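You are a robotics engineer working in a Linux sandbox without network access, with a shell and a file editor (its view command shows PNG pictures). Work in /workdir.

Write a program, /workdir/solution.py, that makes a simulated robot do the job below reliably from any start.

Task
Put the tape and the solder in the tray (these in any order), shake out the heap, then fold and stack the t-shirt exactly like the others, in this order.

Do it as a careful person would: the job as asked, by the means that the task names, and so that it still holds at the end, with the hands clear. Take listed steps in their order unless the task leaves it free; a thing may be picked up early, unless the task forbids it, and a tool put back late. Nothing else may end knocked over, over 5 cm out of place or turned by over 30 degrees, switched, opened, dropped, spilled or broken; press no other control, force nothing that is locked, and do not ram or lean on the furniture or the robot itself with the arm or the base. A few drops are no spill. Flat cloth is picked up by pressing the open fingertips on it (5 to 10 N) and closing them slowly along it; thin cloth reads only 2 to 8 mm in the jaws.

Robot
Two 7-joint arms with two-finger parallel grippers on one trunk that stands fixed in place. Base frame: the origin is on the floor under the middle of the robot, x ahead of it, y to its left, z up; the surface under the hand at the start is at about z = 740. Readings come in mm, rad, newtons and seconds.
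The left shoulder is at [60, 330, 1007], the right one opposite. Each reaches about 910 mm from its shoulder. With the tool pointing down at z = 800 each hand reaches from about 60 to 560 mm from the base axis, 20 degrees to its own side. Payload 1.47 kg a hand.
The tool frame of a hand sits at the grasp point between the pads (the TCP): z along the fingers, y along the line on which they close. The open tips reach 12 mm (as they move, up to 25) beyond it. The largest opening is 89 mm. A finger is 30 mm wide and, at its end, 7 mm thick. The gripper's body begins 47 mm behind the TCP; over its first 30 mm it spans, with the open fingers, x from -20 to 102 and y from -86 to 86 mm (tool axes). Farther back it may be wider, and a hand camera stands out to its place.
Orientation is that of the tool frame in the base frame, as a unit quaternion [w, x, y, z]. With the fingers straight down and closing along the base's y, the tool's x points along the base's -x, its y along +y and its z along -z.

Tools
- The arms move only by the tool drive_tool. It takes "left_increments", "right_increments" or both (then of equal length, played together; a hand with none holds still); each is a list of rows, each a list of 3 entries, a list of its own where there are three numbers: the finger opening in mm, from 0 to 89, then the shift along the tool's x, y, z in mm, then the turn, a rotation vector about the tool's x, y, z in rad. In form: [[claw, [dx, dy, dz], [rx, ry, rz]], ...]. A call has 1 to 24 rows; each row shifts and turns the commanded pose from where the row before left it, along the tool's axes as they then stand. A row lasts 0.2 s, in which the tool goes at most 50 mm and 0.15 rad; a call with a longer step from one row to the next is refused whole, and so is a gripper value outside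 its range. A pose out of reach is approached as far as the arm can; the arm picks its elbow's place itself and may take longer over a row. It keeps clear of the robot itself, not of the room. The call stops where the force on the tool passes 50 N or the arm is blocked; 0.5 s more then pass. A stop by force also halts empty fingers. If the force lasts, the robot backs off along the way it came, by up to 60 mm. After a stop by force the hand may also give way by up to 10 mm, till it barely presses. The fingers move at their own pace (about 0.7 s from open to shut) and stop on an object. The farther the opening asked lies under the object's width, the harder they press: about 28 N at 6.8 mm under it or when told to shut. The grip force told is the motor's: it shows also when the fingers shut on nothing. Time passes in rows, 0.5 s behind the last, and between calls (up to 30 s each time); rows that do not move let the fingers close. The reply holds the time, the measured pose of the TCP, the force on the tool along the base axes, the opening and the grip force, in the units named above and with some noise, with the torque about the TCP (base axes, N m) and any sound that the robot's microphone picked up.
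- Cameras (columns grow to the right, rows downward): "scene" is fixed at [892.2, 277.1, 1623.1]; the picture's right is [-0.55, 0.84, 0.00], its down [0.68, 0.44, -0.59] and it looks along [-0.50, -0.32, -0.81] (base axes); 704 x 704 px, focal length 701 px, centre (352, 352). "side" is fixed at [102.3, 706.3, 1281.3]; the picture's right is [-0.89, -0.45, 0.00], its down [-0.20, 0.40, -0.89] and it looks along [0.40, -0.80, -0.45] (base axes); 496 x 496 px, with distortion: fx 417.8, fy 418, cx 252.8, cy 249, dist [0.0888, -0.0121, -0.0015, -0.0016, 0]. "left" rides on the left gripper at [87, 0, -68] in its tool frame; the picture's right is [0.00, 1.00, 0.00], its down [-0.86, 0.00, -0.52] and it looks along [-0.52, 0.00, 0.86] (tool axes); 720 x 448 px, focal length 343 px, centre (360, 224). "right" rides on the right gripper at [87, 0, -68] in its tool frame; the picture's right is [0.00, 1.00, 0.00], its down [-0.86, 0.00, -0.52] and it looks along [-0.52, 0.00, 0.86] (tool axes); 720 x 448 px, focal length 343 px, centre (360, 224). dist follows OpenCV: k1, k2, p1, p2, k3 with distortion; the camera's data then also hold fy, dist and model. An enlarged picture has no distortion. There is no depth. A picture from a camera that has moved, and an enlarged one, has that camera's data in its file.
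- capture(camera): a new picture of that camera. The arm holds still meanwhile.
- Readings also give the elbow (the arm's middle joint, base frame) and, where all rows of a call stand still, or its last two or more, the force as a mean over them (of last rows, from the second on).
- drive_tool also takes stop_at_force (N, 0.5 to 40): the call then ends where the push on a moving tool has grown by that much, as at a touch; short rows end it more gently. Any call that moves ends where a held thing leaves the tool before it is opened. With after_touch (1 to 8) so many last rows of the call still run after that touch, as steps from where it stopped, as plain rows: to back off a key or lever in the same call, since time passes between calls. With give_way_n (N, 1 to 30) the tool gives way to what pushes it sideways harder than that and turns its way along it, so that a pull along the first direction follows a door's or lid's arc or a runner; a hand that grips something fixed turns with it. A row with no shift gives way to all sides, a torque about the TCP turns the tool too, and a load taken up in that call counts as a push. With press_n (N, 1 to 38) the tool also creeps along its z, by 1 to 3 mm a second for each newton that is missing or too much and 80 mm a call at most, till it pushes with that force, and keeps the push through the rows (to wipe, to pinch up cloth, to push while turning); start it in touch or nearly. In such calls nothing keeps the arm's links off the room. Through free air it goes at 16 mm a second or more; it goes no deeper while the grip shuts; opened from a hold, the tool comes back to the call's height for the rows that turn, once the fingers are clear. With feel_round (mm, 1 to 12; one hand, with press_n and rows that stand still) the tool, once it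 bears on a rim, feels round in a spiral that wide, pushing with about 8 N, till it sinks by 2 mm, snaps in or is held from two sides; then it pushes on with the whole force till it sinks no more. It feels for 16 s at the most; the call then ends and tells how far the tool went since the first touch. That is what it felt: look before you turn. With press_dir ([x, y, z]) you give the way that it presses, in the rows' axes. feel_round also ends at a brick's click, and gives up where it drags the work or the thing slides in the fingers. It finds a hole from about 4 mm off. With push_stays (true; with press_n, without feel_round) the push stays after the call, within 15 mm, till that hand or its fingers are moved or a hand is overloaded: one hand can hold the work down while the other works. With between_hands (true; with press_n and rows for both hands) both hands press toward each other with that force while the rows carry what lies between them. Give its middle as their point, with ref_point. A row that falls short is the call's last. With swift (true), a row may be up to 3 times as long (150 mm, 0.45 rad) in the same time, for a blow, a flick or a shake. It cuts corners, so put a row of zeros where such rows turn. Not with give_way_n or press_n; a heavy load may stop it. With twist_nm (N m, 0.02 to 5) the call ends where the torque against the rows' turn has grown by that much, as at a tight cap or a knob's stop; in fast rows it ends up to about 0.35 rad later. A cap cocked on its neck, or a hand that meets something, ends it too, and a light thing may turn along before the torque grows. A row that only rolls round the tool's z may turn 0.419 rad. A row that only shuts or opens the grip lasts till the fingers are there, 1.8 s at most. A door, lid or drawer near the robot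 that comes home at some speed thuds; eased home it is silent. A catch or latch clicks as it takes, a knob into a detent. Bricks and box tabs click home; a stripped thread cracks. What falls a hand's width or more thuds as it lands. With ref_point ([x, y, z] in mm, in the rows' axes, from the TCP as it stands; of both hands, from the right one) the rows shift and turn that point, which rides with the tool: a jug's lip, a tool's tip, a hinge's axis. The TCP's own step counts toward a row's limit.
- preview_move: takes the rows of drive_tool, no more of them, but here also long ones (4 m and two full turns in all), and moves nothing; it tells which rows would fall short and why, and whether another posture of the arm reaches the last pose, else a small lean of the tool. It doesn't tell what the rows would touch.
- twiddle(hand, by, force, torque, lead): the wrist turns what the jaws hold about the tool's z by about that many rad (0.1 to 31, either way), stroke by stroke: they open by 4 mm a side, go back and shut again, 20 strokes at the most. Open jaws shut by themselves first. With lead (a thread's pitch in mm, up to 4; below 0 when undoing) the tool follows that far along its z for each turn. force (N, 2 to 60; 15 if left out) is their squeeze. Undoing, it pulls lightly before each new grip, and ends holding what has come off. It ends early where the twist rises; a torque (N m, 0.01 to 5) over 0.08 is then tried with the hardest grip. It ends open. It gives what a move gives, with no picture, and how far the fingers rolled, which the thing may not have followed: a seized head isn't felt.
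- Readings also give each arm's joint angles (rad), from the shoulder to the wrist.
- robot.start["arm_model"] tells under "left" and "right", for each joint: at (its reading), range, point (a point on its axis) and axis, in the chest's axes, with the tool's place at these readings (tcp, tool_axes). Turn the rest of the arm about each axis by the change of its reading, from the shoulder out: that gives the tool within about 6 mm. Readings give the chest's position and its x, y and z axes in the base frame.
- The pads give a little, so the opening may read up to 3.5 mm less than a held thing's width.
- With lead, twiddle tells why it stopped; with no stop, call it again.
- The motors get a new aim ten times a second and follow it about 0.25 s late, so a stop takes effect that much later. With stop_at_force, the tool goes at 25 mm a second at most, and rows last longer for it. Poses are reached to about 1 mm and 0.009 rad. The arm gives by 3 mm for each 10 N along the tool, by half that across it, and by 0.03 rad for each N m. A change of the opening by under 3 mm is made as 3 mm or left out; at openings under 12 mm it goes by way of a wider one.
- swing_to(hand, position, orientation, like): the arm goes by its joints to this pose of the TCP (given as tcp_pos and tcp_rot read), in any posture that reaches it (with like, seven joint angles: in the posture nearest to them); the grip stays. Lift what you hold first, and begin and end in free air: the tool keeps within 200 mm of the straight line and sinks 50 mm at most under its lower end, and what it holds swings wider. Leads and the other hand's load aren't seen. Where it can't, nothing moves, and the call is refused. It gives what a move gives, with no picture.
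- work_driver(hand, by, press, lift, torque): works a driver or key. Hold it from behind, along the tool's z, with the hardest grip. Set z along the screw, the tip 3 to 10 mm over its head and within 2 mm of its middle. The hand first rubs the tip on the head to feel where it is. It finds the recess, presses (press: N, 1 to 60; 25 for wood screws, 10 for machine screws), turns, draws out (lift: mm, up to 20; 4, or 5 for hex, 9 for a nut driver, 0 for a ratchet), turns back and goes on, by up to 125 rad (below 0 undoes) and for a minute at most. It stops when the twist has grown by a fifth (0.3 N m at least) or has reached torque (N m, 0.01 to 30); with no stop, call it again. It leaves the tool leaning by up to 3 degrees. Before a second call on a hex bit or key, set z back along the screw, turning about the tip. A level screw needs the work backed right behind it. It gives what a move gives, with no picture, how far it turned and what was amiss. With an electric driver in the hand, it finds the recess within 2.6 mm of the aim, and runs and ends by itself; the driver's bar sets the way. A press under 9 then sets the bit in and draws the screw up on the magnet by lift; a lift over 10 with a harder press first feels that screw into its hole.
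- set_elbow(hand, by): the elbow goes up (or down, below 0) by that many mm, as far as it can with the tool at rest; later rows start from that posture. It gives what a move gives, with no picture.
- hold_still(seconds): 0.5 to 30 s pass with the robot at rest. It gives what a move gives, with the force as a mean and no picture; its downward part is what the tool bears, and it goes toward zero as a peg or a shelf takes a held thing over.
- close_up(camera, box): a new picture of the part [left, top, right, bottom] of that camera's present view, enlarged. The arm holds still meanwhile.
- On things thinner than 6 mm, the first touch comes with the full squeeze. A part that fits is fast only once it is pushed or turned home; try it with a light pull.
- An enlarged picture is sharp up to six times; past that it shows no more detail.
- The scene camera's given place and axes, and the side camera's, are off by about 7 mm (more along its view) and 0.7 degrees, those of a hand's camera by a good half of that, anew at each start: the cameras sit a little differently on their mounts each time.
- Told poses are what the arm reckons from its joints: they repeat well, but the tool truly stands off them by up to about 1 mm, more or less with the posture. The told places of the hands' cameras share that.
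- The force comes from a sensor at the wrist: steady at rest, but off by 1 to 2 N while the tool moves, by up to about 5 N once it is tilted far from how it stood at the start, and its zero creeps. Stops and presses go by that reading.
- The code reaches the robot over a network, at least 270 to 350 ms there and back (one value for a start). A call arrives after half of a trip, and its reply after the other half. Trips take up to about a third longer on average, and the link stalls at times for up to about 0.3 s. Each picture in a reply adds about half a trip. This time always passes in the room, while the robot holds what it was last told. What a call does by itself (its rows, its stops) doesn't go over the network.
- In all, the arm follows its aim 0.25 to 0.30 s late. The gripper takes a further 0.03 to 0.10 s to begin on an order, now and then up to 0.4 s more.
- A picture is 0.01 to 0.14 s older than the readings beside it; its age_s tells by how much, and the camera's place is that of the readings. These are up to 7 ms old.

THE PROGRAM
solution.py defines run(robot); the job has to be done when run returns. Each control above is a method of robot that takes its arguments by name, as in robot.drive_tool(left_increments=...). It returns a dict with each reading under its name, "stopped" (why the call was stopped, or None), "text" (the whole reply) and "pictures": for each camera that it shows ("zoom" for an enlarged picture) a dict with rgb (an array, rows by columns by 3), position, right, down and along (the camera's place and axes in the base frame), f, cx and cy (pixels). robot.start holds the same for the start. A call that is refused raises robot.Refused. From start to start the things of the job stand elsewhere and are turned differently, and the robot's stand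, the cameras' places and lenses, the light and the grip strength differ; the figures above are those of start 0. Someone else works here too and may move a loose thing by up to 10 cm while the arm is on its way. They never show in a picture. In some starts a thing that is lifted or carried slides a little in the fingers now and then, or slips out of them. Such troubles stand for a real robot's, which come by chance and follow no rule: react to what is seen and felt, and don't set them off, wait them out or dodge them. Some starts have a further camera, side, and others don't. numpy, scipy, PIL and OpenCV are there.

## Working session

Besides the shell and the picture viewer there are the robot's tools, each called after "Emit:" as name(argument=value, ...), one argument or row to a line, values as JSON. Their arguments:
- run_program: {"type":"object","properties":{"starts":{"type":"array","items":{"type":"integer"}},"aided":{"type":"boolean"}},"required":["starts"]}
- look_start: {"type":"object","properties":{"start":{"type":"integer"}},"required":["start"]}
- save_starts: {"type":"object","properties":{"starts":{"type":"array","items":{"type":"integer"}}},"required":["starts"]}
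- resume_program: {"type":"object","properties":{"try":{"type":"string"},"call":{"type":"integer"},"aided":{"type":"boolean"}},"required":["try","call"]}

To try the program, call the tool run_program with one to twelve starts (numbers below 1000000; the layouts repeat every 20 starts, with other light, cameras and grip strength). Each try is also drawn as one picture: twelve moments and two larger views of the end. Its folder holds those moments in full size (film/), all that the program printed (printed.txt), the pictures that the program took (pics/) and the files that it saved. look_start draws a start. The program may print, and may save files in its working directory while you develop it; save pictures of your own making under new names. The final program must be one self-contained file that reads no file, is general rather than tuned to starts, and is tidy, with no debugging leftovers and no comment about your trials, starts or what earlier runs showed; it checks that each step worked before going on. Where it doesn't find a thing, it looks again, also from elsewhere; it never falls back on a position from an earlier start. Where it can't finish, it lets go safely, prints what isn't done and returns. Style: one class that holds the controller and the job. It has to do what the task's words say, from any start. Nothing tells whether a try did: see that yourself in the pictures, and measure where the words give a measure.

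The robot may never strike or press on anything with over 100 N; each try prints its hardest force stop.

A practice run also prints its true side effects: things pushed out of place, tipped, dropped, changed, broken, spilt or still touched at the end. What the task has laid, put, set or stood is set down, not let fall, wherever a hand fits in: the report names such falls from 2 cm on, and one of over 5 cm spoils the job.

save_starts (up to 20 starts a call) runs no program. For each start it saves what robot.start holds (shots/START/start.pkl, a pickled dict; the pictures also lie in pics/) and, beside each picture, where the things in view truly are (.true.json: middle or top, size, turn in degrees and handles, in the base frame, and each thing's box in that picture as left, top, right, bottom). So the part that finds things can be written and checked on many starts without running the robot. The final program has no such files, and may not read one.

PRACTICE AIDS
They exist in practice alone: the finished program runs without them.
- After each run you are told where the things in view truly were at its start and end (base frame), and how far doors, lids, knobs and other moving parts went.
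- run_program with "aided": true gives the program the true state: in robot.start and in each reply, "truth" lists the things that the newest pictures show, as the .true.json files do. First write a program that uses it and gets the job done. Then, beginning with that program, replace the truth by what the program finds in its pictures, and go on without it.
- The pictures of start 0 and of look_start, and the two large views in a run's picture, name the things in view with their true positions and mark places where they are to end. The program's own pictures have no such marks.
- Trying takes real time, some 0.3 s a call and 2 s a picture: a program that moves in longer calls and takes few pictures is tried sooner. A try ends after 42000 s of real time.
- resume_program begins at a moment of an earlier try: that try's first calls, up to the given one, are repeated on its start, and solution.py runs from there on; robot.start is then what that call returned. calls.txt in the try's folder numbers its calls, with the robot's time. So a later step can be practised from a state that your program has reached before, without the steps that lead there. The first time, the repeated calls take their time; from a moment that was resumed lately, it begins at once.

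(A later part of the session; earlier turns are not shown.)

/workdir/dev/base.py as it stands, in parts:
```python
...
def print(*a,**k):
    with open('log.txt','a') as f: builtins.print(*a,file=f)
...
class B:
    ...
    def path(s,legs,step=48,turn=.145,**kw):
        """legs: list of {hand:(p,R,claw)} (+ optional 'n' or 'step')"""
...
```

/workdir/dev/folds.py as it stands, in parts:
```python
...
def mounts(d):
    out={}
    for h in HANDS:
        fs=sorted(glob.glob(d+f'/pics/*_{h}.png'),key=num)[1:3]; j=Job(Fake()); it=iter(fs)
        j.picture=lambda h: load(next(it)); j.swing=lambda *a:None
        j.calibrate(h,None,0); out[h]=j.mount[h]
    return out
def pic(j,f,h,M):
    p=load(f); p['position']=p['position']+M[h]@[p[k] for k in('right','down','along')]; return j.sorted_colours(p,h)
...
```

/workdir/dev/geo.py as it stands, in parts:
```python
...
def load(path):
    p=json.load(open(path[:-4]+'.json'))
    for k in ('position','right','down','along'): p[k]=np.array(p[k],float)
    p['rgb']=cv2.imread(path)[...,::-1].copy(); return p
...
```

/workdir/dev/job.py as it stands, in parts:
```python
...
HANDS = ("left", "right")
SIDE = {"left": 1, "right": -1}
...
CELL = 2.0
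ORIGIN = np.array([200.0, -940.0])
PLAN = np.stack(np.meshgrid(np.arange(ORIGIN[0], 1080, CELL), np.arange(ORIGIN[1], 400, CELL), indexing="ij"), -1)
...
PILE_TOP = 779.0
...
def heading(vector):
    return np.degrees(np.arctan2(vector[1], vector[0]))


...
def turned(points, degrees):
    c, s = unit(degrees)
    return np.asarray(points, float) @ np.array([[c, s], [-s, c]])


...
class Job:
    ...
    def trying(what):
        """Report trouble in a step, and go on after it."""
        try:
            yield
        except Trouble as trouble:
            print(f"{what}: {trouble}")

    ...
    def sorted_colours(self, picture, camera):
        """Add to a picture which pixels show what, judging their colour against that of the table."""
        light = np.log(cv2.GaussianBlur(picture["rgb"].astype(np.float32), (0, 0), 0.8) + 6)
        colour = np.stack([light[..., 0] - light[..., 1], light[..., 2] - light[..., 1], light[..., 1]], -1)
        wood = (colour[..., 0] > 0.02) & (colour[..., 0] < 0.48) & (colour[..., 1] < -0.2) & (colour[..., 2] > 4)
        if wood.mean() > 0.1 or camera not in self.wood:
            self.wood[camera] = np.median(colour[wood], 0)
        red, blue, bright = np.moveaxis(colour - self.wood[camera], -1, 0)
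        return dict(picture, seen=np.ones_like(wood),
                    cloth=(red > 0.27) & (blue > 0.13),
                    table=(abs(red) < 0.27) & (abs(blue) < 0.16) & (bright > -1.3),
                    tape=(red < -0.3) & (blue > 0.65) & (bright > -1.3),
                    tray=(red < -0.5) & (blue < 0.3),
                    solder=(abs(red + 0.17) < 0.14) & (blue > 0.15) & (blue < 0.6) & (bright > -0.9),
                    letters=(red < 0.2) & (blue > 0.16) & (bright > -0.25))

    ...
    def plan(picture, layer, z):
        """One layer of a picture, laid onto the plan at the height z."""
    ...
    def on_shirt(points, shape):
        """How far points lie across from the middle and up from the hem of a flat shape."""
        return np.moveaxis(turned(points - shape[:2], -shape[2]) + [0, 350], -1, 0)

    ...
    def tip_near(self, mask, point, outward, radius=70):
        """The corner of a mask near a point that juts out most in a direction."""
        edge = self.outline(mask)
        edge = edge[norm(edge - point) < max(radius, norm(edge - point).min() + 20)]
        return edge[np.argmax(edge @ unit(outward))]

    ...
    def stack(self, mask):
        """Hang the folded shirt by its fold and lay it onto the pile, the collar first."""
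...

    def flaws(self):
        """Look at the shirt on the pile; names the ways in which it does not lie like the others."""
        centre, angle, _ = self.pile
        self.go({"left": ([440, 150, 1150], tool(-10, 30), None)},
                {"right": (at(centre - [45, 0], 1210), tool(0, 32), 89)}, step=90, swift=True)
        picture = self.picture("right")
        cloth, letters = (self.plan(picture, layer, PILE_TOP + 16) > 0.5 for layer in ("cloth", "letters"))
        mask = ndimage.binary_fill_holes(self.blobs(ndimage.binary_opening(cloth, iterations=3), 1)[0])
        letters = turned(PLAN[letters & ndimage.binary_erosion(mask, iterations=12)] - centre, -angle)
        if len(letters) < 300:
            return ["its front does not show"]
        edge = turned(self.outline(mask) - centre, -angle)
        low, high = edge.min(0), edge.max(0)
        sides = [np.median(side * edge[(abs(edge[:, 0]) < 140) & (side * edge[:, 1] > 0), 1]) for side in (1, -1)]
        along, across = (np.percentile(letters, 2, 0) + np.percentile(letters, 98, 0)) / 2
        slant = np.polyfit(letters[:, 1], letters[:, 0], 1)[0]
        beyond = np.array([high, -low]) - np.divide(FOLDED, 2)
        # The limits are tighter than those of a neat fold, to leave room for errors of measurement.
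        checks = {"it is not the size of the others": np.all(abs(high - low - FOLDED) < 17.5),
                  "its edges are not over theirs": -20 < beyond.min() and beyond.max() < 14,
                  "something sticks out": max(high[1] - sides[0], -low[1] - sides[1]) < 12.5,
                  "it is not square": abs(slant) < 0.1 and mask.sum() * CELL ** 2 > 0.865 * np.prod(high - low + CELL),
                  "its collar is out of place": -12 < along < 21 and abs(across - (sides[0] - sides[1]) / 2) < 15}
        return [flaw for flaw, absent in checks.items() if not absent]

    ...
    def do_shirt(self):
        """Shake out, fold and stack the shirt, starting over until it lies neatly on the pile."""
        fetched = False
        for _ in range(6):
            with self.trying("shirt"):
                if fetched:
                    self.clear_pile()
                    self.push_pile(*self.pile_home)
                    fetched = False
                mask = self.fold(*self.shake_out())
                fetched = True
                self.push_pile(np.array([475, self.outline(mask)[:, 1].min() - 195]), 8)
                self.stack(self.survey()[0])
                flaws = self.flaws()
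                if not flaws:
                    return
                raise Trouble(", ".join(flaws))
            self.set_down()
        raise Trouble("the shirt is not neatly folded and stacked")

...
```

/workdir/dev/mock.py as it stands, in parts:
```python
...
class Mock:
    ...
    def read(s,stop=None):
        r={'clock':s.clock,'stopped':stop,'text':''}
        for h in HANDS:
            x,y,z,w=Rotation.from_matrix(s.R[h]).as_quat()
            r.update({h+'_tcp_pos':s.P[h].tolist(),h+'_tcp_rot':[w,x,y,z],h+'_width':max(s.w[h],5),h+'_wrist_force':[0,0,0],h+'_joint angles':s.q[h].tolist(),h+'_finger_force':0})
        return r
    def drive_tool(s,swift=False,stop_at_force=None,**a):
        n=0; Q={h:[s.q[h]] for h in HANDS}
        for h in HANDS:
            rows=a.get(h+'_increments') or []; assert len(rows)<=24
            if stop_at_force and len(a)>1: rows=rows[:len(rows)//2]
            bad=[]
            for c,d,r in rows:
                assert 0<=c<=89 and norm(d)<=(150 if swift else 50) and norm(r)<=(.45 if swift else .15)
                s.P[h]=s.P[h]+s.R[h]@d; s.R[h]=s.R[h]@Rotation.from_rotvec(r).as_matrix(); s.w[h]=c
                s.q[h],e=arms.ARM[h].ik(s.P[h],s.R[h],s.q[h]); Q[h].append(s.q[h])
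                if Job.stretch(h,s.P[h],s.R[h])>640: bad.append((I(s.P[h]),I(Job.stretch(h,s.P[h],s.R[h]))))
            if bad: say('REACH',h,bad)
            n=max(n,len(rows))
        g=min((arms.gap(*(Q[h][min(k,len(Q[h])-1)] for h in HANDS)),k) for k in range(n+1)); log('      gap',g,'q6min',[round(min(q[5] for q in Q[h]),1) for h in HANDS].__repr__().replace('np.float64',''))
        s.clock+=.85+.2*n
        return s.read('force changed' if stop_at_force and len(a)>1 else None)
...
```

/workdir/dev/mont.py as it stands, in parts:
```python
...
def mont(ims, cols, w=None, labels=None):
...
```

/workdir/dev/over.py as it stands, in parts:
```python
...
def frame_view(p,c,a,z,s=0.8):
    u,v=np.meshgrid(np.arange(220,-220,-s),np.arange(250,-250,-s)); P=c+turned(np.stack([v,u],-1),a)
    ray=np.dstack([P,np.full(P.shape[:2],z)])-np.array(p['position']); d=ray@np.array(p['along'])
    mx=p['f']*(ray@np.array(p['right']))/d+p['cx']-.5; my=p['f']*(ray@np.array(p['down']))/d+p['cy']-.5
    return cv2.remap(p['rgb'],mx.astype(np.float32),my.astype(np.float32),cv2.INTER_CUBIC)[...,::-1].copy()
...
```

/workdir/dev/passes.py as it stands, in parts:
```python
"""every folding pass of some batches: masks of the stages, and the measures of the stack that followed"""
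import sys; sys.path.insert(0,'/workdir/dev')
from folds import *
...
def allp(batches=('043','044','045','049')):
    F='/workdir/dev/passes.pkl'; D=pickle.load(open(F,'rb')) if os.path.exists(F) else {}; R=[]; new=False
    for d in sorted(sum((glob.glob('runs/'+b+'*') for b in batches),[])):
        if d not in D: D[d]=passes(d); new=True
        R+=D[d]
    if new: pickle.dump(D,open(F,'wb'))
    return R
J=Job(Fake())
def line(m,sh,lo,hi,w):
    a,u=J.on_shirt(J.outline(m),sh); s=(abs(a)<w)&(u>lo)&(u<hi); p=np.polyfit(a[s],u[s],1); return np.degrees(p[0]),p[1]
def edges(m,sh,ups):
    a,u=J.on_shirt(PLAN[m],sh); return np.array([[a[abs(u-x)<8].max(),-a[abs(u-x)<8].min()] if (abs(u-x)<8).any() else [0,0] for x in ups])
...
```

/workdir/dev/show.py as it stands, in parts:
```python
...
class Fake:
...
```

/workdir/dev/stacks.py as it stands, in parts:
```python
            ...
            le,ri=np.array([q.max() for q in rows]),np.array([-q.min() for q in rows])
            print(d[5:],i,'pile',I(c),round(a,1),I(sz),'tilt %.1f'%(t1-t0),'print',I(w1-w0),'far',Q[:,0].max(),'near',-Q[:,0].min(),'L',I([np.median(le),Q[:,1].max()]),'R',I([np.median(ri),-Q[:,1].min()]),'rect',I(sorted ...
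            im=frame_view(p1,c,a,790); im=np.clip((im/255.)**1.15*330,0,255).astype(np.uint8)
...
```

View /workdir/view/f.png

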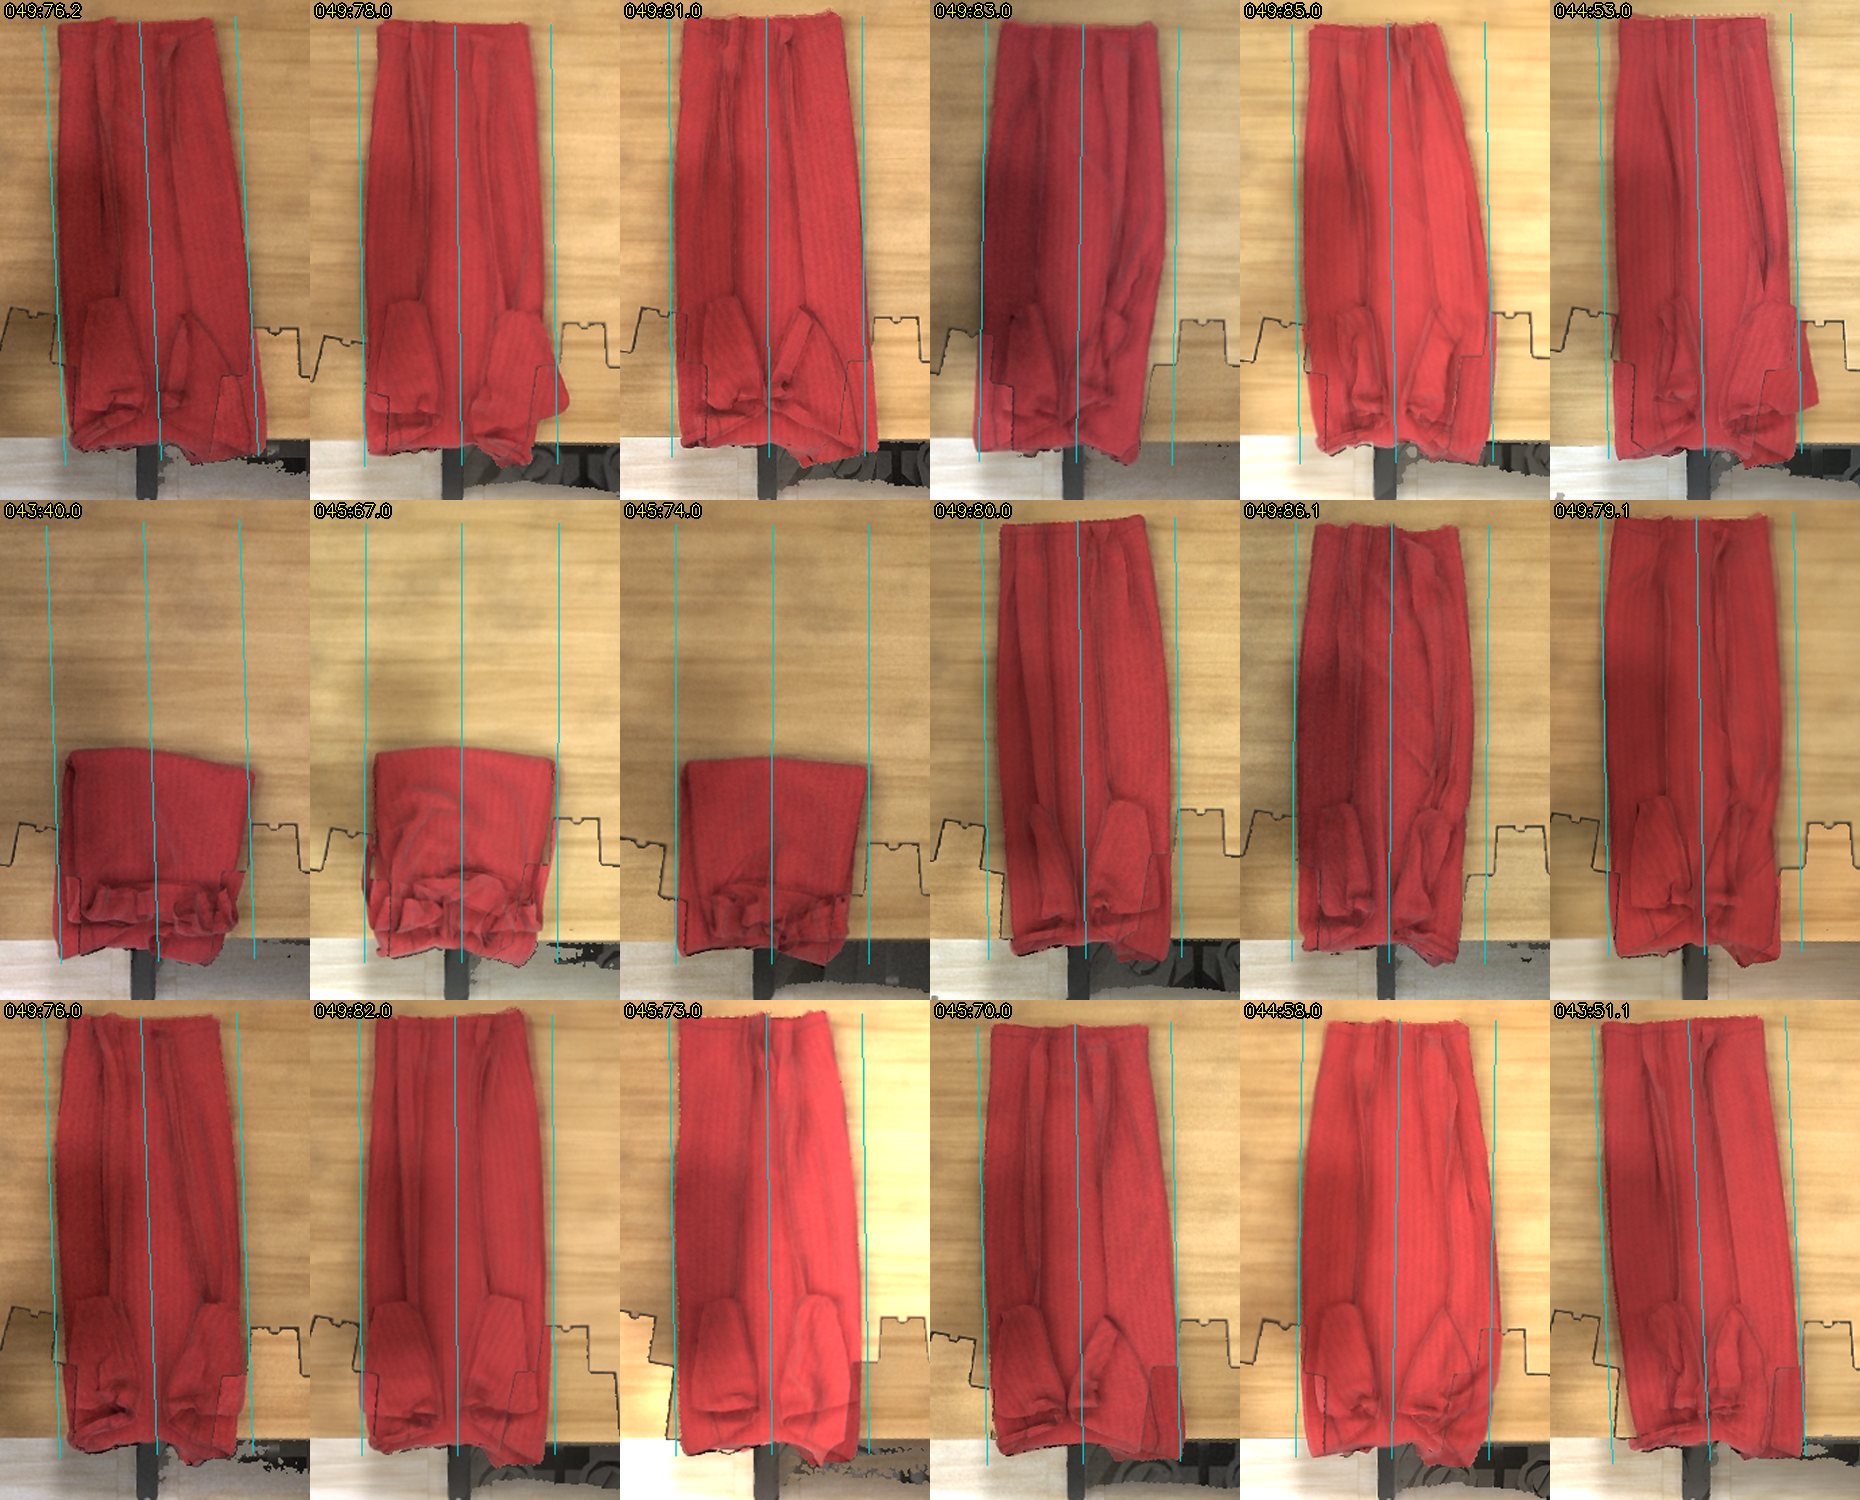

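```bash
cd /workdir && cat > /tmp/r.py <<'E'
import sys; sys.path.insert(0,'/workdir/dev')
from passes import *
R=[r for r in allp() if r['stack'] is not None]
def grips(mask):
    cloth, points = PLAN[mask], []
    for hand in HANDS:
        tip = J.tip_near(mask, cloth.mean(0) + [170, 140 * SIDE[hand]], 45 * SIDE[hand], 120)
        y = SIDE[hand] * (np.max(SIDE[hand] * cloth[cloth[:, 0] > tip[0] - 35, 1]) - 24)
        points.append(np.array([cloth[abs(cloth[:, 1] - y) < 3, 0].max() - 17, y]))
    return np.array(points)
F={};Y={}
def add(D,**k):
    for a,b in k.items(): D.setdefault(a,[]).append(b)
for r in R:
    sh=r['shape']; e=edges(r['masks'][2],sh,(40,300,430,540)); g=grips(r['masks'][4]); a,u=J.on_shirt(g,sh); sl,at_=line(r['masks'][3],sh,200,420,110)
    add(F,slant=sl,at=at_,gacross=heading(g[0]-g[1])-90,head=sh[2]-90,gmid=a.mean(),gup=u.mean(),gw=a[0]-a[1],hemmid=(e[0,0]-e[0,1])/2,shmid=(e[3,0]-e[3,1])/2,shw=e[3].sum(),L=e[3,0],Rr=e[3,1],pang=r['pile'][1],v13=float(r['run']>'049'))
    s=r['stack']; add(Y,tilt=s['tilt'],off=s['off'],along=s['along'],near=s['beyond'][2])
F={k:np.array(v) for k,v in F.items()};Y={k:np.array(v) for k,v in Y.items()}
print(len(R)); print({k:(round(v.mean(),1),round(v.std(),1)) for k,v in F.items()})
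for y,v in Y.items():
    print(y,'mean %.1f sd %.1f'%(v.mean(),v.std()),'v13: %.1f %.1f'%(v[F['v13']>0].mean(),v[F['v13']>0].std()),{k:round(np.corrcoef(f,v)[0,1],2) for k,f in F.items()})
    used=[]
    for _ in range(3):
        def loo(ks):
            X=np.column_stack([np.ones(len(v))]+[F[k] for k in ks]); H=X@np.linalg.pinv(X); return np.sqrt(np.mean(((v-H@v)/(1-np.diag(H)))**2)),np.linalg.pinv(X)@v
        k=min((k for k in F if k not in used),key=lambda k:loo(used+[k])[0]); used.append(k); e,c=loo(used); print('   ',used,'loo %.2f'%e,np.round(c,2))
pl=F['L']+Y['off']+np.radians(Y['tilt'])*90; pr=F['Rr']-Y['off']-np.radians(Y['tilt'])*90
for i in np.argsort(np.minimum(pl,pr)): print(R[i]['run'][4:],I([pl[i],pr[i]]),end='; ')
pickle.dump((R,pl,pr),open('/tmp/pp.pkl','wb'))
E
python /tmp/r.py 2>&1 | sed 's/np.float64//g'
```

```text
61
{'slant': ((-0.9), (3.1)), 'at': ((338.1), (5.8)), 'gacross': ((-0.4), (3.0)), 'head': ((0.8), (1.1)), 'gmid': ((-1.6), (6.5)), 'gup': ((360.4), (5.8)), 'gw': ((228.2), (7.8)), 'hemmid': ((5.7), (5.4)), 'shmid': ((4.6), (7.4)), 'shw': ((259.1), (14.1)), 'L': ((134.1), (9.3)), 'Rr': ((125.0), (11.1)), 'pang': ((8.6), (1.1)), 'v13': ((0.3), (0.5))}
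tilt mean 0.5 sd 2.6 v13: -0.9 2.8 {'slant': (-0.34), 'at': (0.07), 'gacross': (-0.36), 'head': (0.07), 'gmid': (-0.29), 'gup': (0.14), 'gw': (0.04), 'hemmid': (-0.24), 'shmid': (0.39), 'shw': (-0.08), 'L': (0.25), 'Rr': (-0.31), 'pang': (-0.03), 'v13': (-0.38)}
    ['shmid'] loo 2.51 [-0.16  0.14]
    ['shmid', 'v13'] loo 2.20 [ 0.6   0.17 -2.6 ]
    ['shmid', 'v13', 'gmid'] loo 2.03 [ 0.16  0.2  -2.33 -0.14]
off mean 0.5 sd 9.2 v13: -2.1 11.0 {'slant': (-0.12), 'at': (0.07), 'gacross': (-0.16), 'head': (0.06), 'gmid': (-0.42), 'gup': (0.16), 'gw': (-0.15), 'hemmid': (-0.52), 'shmid': (0.26), 'shw': (0.02), 'L': (0.22), 'Rr': (-0.16), 'pang': (-0.02), 'v13': (-0.21)}
    ['hemmid'] loo 8.16 [ 5.63 -0.89]
    ['hemmid', 'L'] loo 7.56 [-41.96  -1.03   0.36]
    ['hemmid', 'L', 'v13'] loo 7.31 [-45.04  -1.03   0.4   -4.68]
along mean 5.7 sd 9.4 v13: 7.0 10.4 {'slant': (-0.08), 'at': (-0.46), 'gacross': (-0.05), 'head': (0.01), 'gmid': (-0.08), 'gup': (-0.41), 'gw': (0.11), 'hemmid': (-0.03), 'shmid': (0.05), 'shw': (-0.03), 'L': (0.02), 'Rr': (-0.05), 'pang': (-0.05), 'v13': (0.1)}
    ['at'] loo 8.67 [258.34  -0.75]
    ['at', 'shw'] loo 8.66 [ 3.0251e+02 -8.0000e-01 -1.0000e-01]
    ['at', 'shw', 'head'] loo 8.62 [ 3.3976e+02 -8.9000e-01 -1.3000e-01  1.5700e+00]
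near mean -2.1 sd 4.6 v13: -1.4 5.7 {'slant': (-0.08), 'at': (0.1), 'gacross': (-0.17), 'head': (-0.17), 'gmid': (-0.11), 'gup': (0.12), 'gw': (-0.04), 'hemmid': (-0.18), 'shmid': (-0.04), 'shw': (0.15), 'L': (0.08), 'Rr': (0.12), 'pang': (0.21), 'v13': (0.11)}
    ['pang'] loo 4.59 [-9.11  0.82]
    ['pang', 'shw'] loo 4.59 [-23.4    0.87   0.05]
    ['pang', 'shw', 'gup'] loo 4.55 [-8.128e+01  9.600e-01  7.000e-02  1.500e-01]
start43.0 [181,84]; start76.4 [87,173]; start86.1 [151,92]; start67.2 [146,94]; start71.0 [161,95]; start80.0 [96,144]; start85.1 [157,97]; start79.0 [160,98]; start51.0 [151,99]; start75.0 [101,139]; start55.0 [125,105]; start63.0 [138,106]; start64.0 [137,108]; start76.1 [108,164]; start60.0 [137,109]; start87.0 [145,109]; start70.1 [143,110]; start76.5 [136,110]; start86.0 [111,141]; start42.0 [139,112]; start81.2 [164,112]; start79.1 [144,112]; start67.1 [152,112]; start51.1 [113,151]; start46.0 [146,114]; start68.0 [120,114]; start61.0 [128,114]; start76.0 [153,115]; start44.0 [116,149]; start47.0 [143,116]; start62.0 [146,116]; start57.0 [131,117]; start65.0 [145,117]; start72.0 [132,118]; start76.3 [119,133]; start78.1 [120,148]; start52.0 [145,121]; start73.0 [121,149]; start69.0 [126,122]; start77.0 [146,122]; start58.1 [122,122]; start84.1 [132,122]; start50.0 [129,123]; start43.1 [161,123]; start41.0 [134,124]; start66.0 [125,134]; start83.1 [125,137]; start49.0 [125,133]; start78.2 [137,125]; start84.0 [126,129]; start54.0 [126,132]; start59.0 [127,132]; start71.1 [140,127]; start48.0 [153,127]; start70.0 [127,153]; start81.1 [128,129]; start56.0 [168,129]; start40.1 [131,133]; start82.0 [136,146]; start53.0 [137,163]; start58.0 [148,142]; 
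```

```bash
cd /workdir && cat > /tmp/e.py <<'E'
import sys; sys.path.insert(0,'/workdir/dev')
from passes import *
R=[r for r in allp() if r['stack'] is not None]; out=[]
import os
C=pickle.load(open('/tmp/views.pkl','rb')) if os.path.exists('/tmp/views.pkl') else {}
for r in R:
    if r['run'] not in C:
        d='runs/'+r['run'].split('.')[0]; C[r['run']]=pic(Job(Fake()),r['pic'],'right',mounts(d))
        C[r['run']]={k:v for k,v in C[r['run']].items() if k in('rgb','position','right','down','along','f','cx','cy','cloth','letters')}
    p=C[r['run']]; c,a,_=r['pile']; im=frame_view(p,c,a,795,1.0)
    g=np.log(im[...,2].astype(np.float32)+6); d=ndimage.gaussian_filter(g,(1,1.5),order=(0,1))
    best=(0,0,0,0)
    us=np.arange(20,140,2)
    for side in (1,-1):
        for x in range(88,113):
            for sl in np.arange(-0.24,0.05,0.03):
                ys=side*(x+sl*(us-120)); v=ndimage.map_coordinates(d,[250-us,220-ys],order=1); s=abs(np.median(v))
                if s>best[0]: best=(s,side,x,sl)
    out.append((best,r['run'],im))
pickle.dump(C,open('/tmp/views.pkl','wb'))
out.sort(key=lambda o:-o[0][0]); print([(o[1][9:],round(o[0][0]*1000)) for o in out])
ims=[]
for b,n,im in out[:18]:
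    im=np.clip((im/255.)**1.15*330,0,255).astype(np.uint8)
    for x in (143,-143): cv2.line(im,(220-x,64),(220-x,436),(255,255,0),1)
    cv2.circle(im,(220-b[1]*b[2],130),2,(255,255,255),-1); ims.append(im[40:-50,55:-55])
cv2.imwrite('view/f.png',mont(ims,6,None,['%s %.0f'%(n[9:],b[0]*1000) for b,n,_ in out[:18]]))
E
python /tmp/e.py | sed 's/np.float32//g'
```

```text
[('76.4', 42), ('86.1', 41), ('77.0', 38), ('51.1', 37), ('80.0', 31), ('43.0', 30), ('62.0', 20), ('68.0', 17), ('86.0', 15), ('54.0', 15), ('87.0', 15), ('66.0', 13), ('46.0', 12), ('64.0', 11), ('67.2', 11), ('60.0', 11), ('81.1', 11), ('76.0', 11), ('85.1', 11), ('76.5', 11), ('58.0', 11), ('58.1', 11), ('50.0', 10), ('67.1', 10), ('76.3', 10), ('41.0', 10), ('53.0', 10), ('81.2', 10), ('83.1', 10), ('51.0', 10), ('48.0', 10), ('40.1', 10), ('76.1', 10), ('49.0', 10), ('84.1', 10), ('72.0', 10), ('70.0', 9), ('65.0', 9), ('55.0', 9), ('56.0', 9), ('57.0', 9), ('44.0', 9), ('42.0', 9), ('70.1', 9), ('59.0', 9), ('79.0', 9), ('47.0', 9), ('71.0', 9), ('52.0', 9), ('71.1', 9), ('63.0', 9), ('43.1', 8), ('79.1', 8), ('61.0', 8), ('75.0', 8), ('84.0', 8), ('82.0', 8), ('78.2', 8), ('69.0', 7), ('78.1', 7), ('73.0', 7)]
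```

View /workdir/view/f.png

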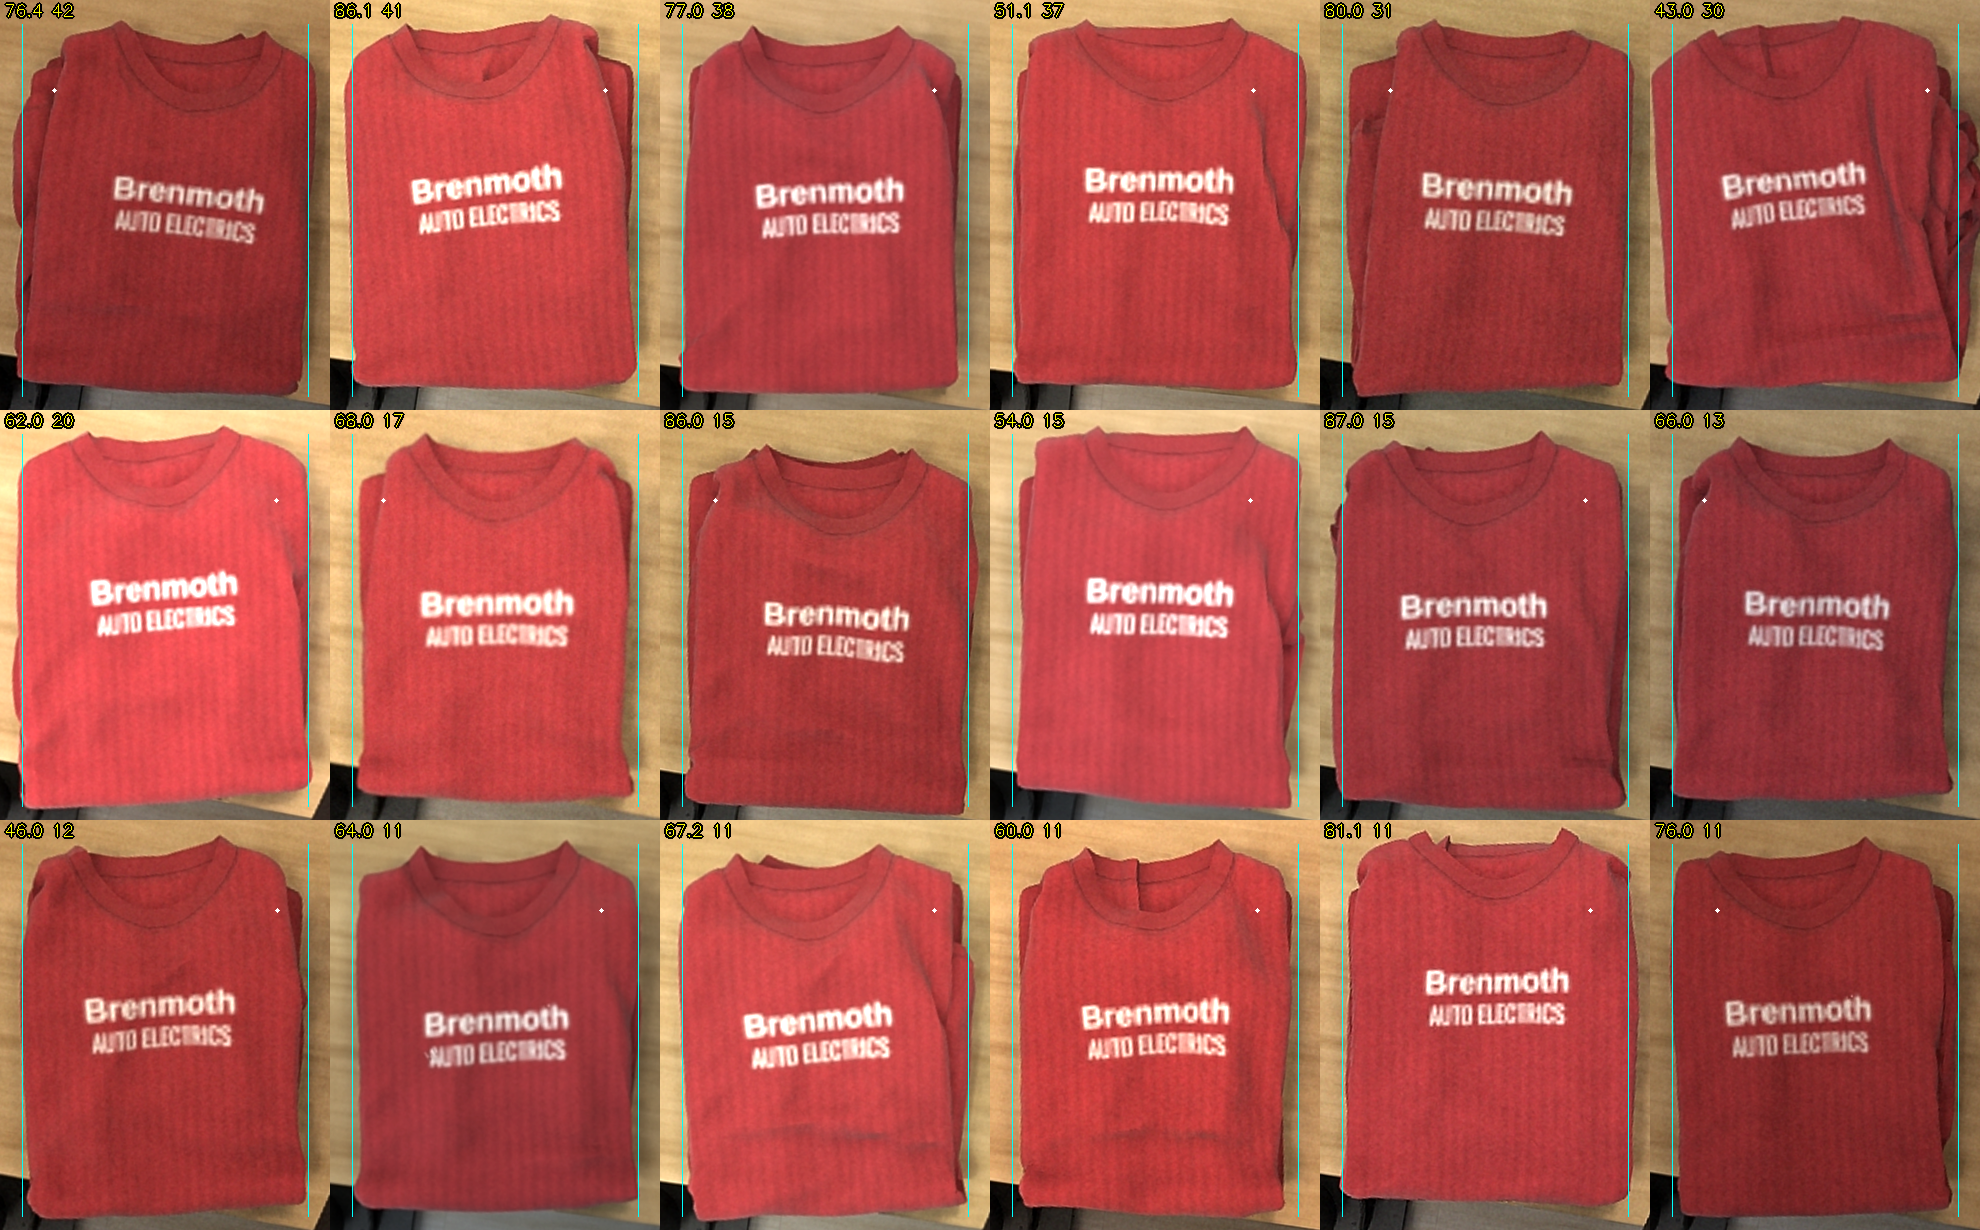

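```bash
cd /workdir && python - <<'E'
s=open('dev/job.py').read()
def rep(a,b):
    global s
    assert s.count(a)==1,a
    s=s.replace(a,b)
rep("return dict(picture, seen=np.ones_like(wood),\n","return dict(picture, seen=np.ones_like(wood), shade=light[..., 0],\n")
rep('''    def flaws(self):
''','''    def inner_edge(self, picture):
        """The sharpest step in shade along any line that runs well inside a side of the pile, toward the shoulder."""
        centre, angle, _ = self.pile
        side, across, slope, step, along = np.meshgrid((1, -1), range(88, 113), np.linspace(-0.24, 0.03, 10), (-2, 2),
                                                       range(20, 140, 2), indexing="ij")
        points = centre + turned(np.stack([along, side * (across + step + slope * (along - 120))], -1), angle)
        cells = np.moveaxis((points - ORIGIN) / CELL, -1, 0)
        shade = ndimage.map_coordinates(self.plan(picture, "shade", PILE_TOP + 16), cells, order=1)
        return abs(np.median(np.diff(shade, axis=-2), -1)).max()

    def flaws(self):
''')
rep('''                  "something sticks out":''','''                  "a side ends short of theirs": self.inner_edge(picture) < 0.085,
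                  "something sticks out":''')
rep("        for _ in range(6):\n            with self.trying(\"shirt\"):","        for _ in range(8):\n            with self.trying(\"shirt\"):")
open('dev/job.py','w').write(s)
E
awk 'length>120' dev/job.py
cat > /tmp/t.py <<'E'
import sys; sys.path.insert(0,'/workdir/dev')
from passes import *
C=pickle.load(open('/tmp/views.pkl','rb')); out=[]
for r in allp():
    if r['stack'] is None: continue
    j=Job(Fake()); p=j.sorted_colours(C[r['run']],'right'); j.pile=r['pile']; j.go=lambda *a,**k:None; j.picture=lambda h:p
    out.append((round(float(j.inner_edge(p)),3),r['run'][9:],j.flaws()))
out.sort(reverse=True)
for o in out[:14]: print(o)
print([o[0] for o in out[14:]]); print(sum(not o[2] for o in out),len(out))
E
python /tmp/t.py
```

```text
(0.144, '77.0', ['a side ends short of theirs'])
(0.137, '76.4', ['a side ends short of theirs', 'its collar is out of place'])
(0.135, '86.1', ['a side ends short of theirs'])
(0.133, '51.1', ['a side ends short of theirs'])
(0.131, '43.0', ['it is not the size of the others', 'its edges are not over theirs', 'a side ends short of theirs', 'something sticks out', 'it is not square', 'its collar is out of place'])
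(0.102, '80.0', ['a side ends short of theirs'])
(0.077, '62.0', [])
(0.063, '68.0', [])
(0.056, '86.0', ['its collar is out of place'])
(0.053, '66.0', [])
(0.048, '87.0', [])
(0.045, '46.0', [])
(0.043, '58.1', [])
(0.042, '54.0', [])
[0.042, 0.041, 0.04, 0.039, 0.039, 0.039, 0.038, 0.037, 0.037, 0.037, 0.036, 0.036, 0.036, 0.036, 0.035, 0.035, 0.035, 0.034, 0.034, 0.034, 0.033, 0.033, 0.033, 0.033, 0.031, 0.031, 0.031, 0.031, 0.03, 0.03, 0.03, 0.03, 0.029, 0.029, 0.029, 0.029, 0.028, 0.028, 0.028, 0.028, 0.027, 0.027, 0.026, 0.026, 0.025, 0.023, 0.022]
40 61
```

```bash
cd /workdir && cp dev/job.py dev/job_v14.py && cp dev/job.py solution.py && diff dev/job_v13.py solution.py
```

```text
242c242
<         return dict(picture, seen=np.ones_like(wood),
---
>         return dict(picture, seen=np.ones_like(wood), shade=light[..., 0],
1028a1029,1038
>     def inner_edge(self, picture):
>         """The sharpest step in shade along any line that runs well inside a side of the pile, toward the shoulder."""
>         centre, angle, _ = self.pile
>         side, across, slope, step, along = np.meshgrid((1, -1), range(88, 113), np.linspace(-0.24, 0.03, 10), (-2, 2),
>                                                        range(20, 140, 2), indexing="ij")
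>         points = centre + turned(np.stack([along, side * (across + step + slope * (along - 120))], -1), angle)
>         cells = np.moveaxis((points - ORIGIN) / CELL, -1, 0)
>         shade = ndimage.map_coordinates(self.plan(picture, "shade", PILE_TOP + 16), cells, order=1)
>         return abs(np.median(np.diff(shade, axis=-2), -1)).max()
> 
1048a1059
>                   "a side ends short of theirs": self.inner_edge(picture) < 0.085,
1074c1085
<         for _ in range(6):
---
>         for _ in range(8):
```

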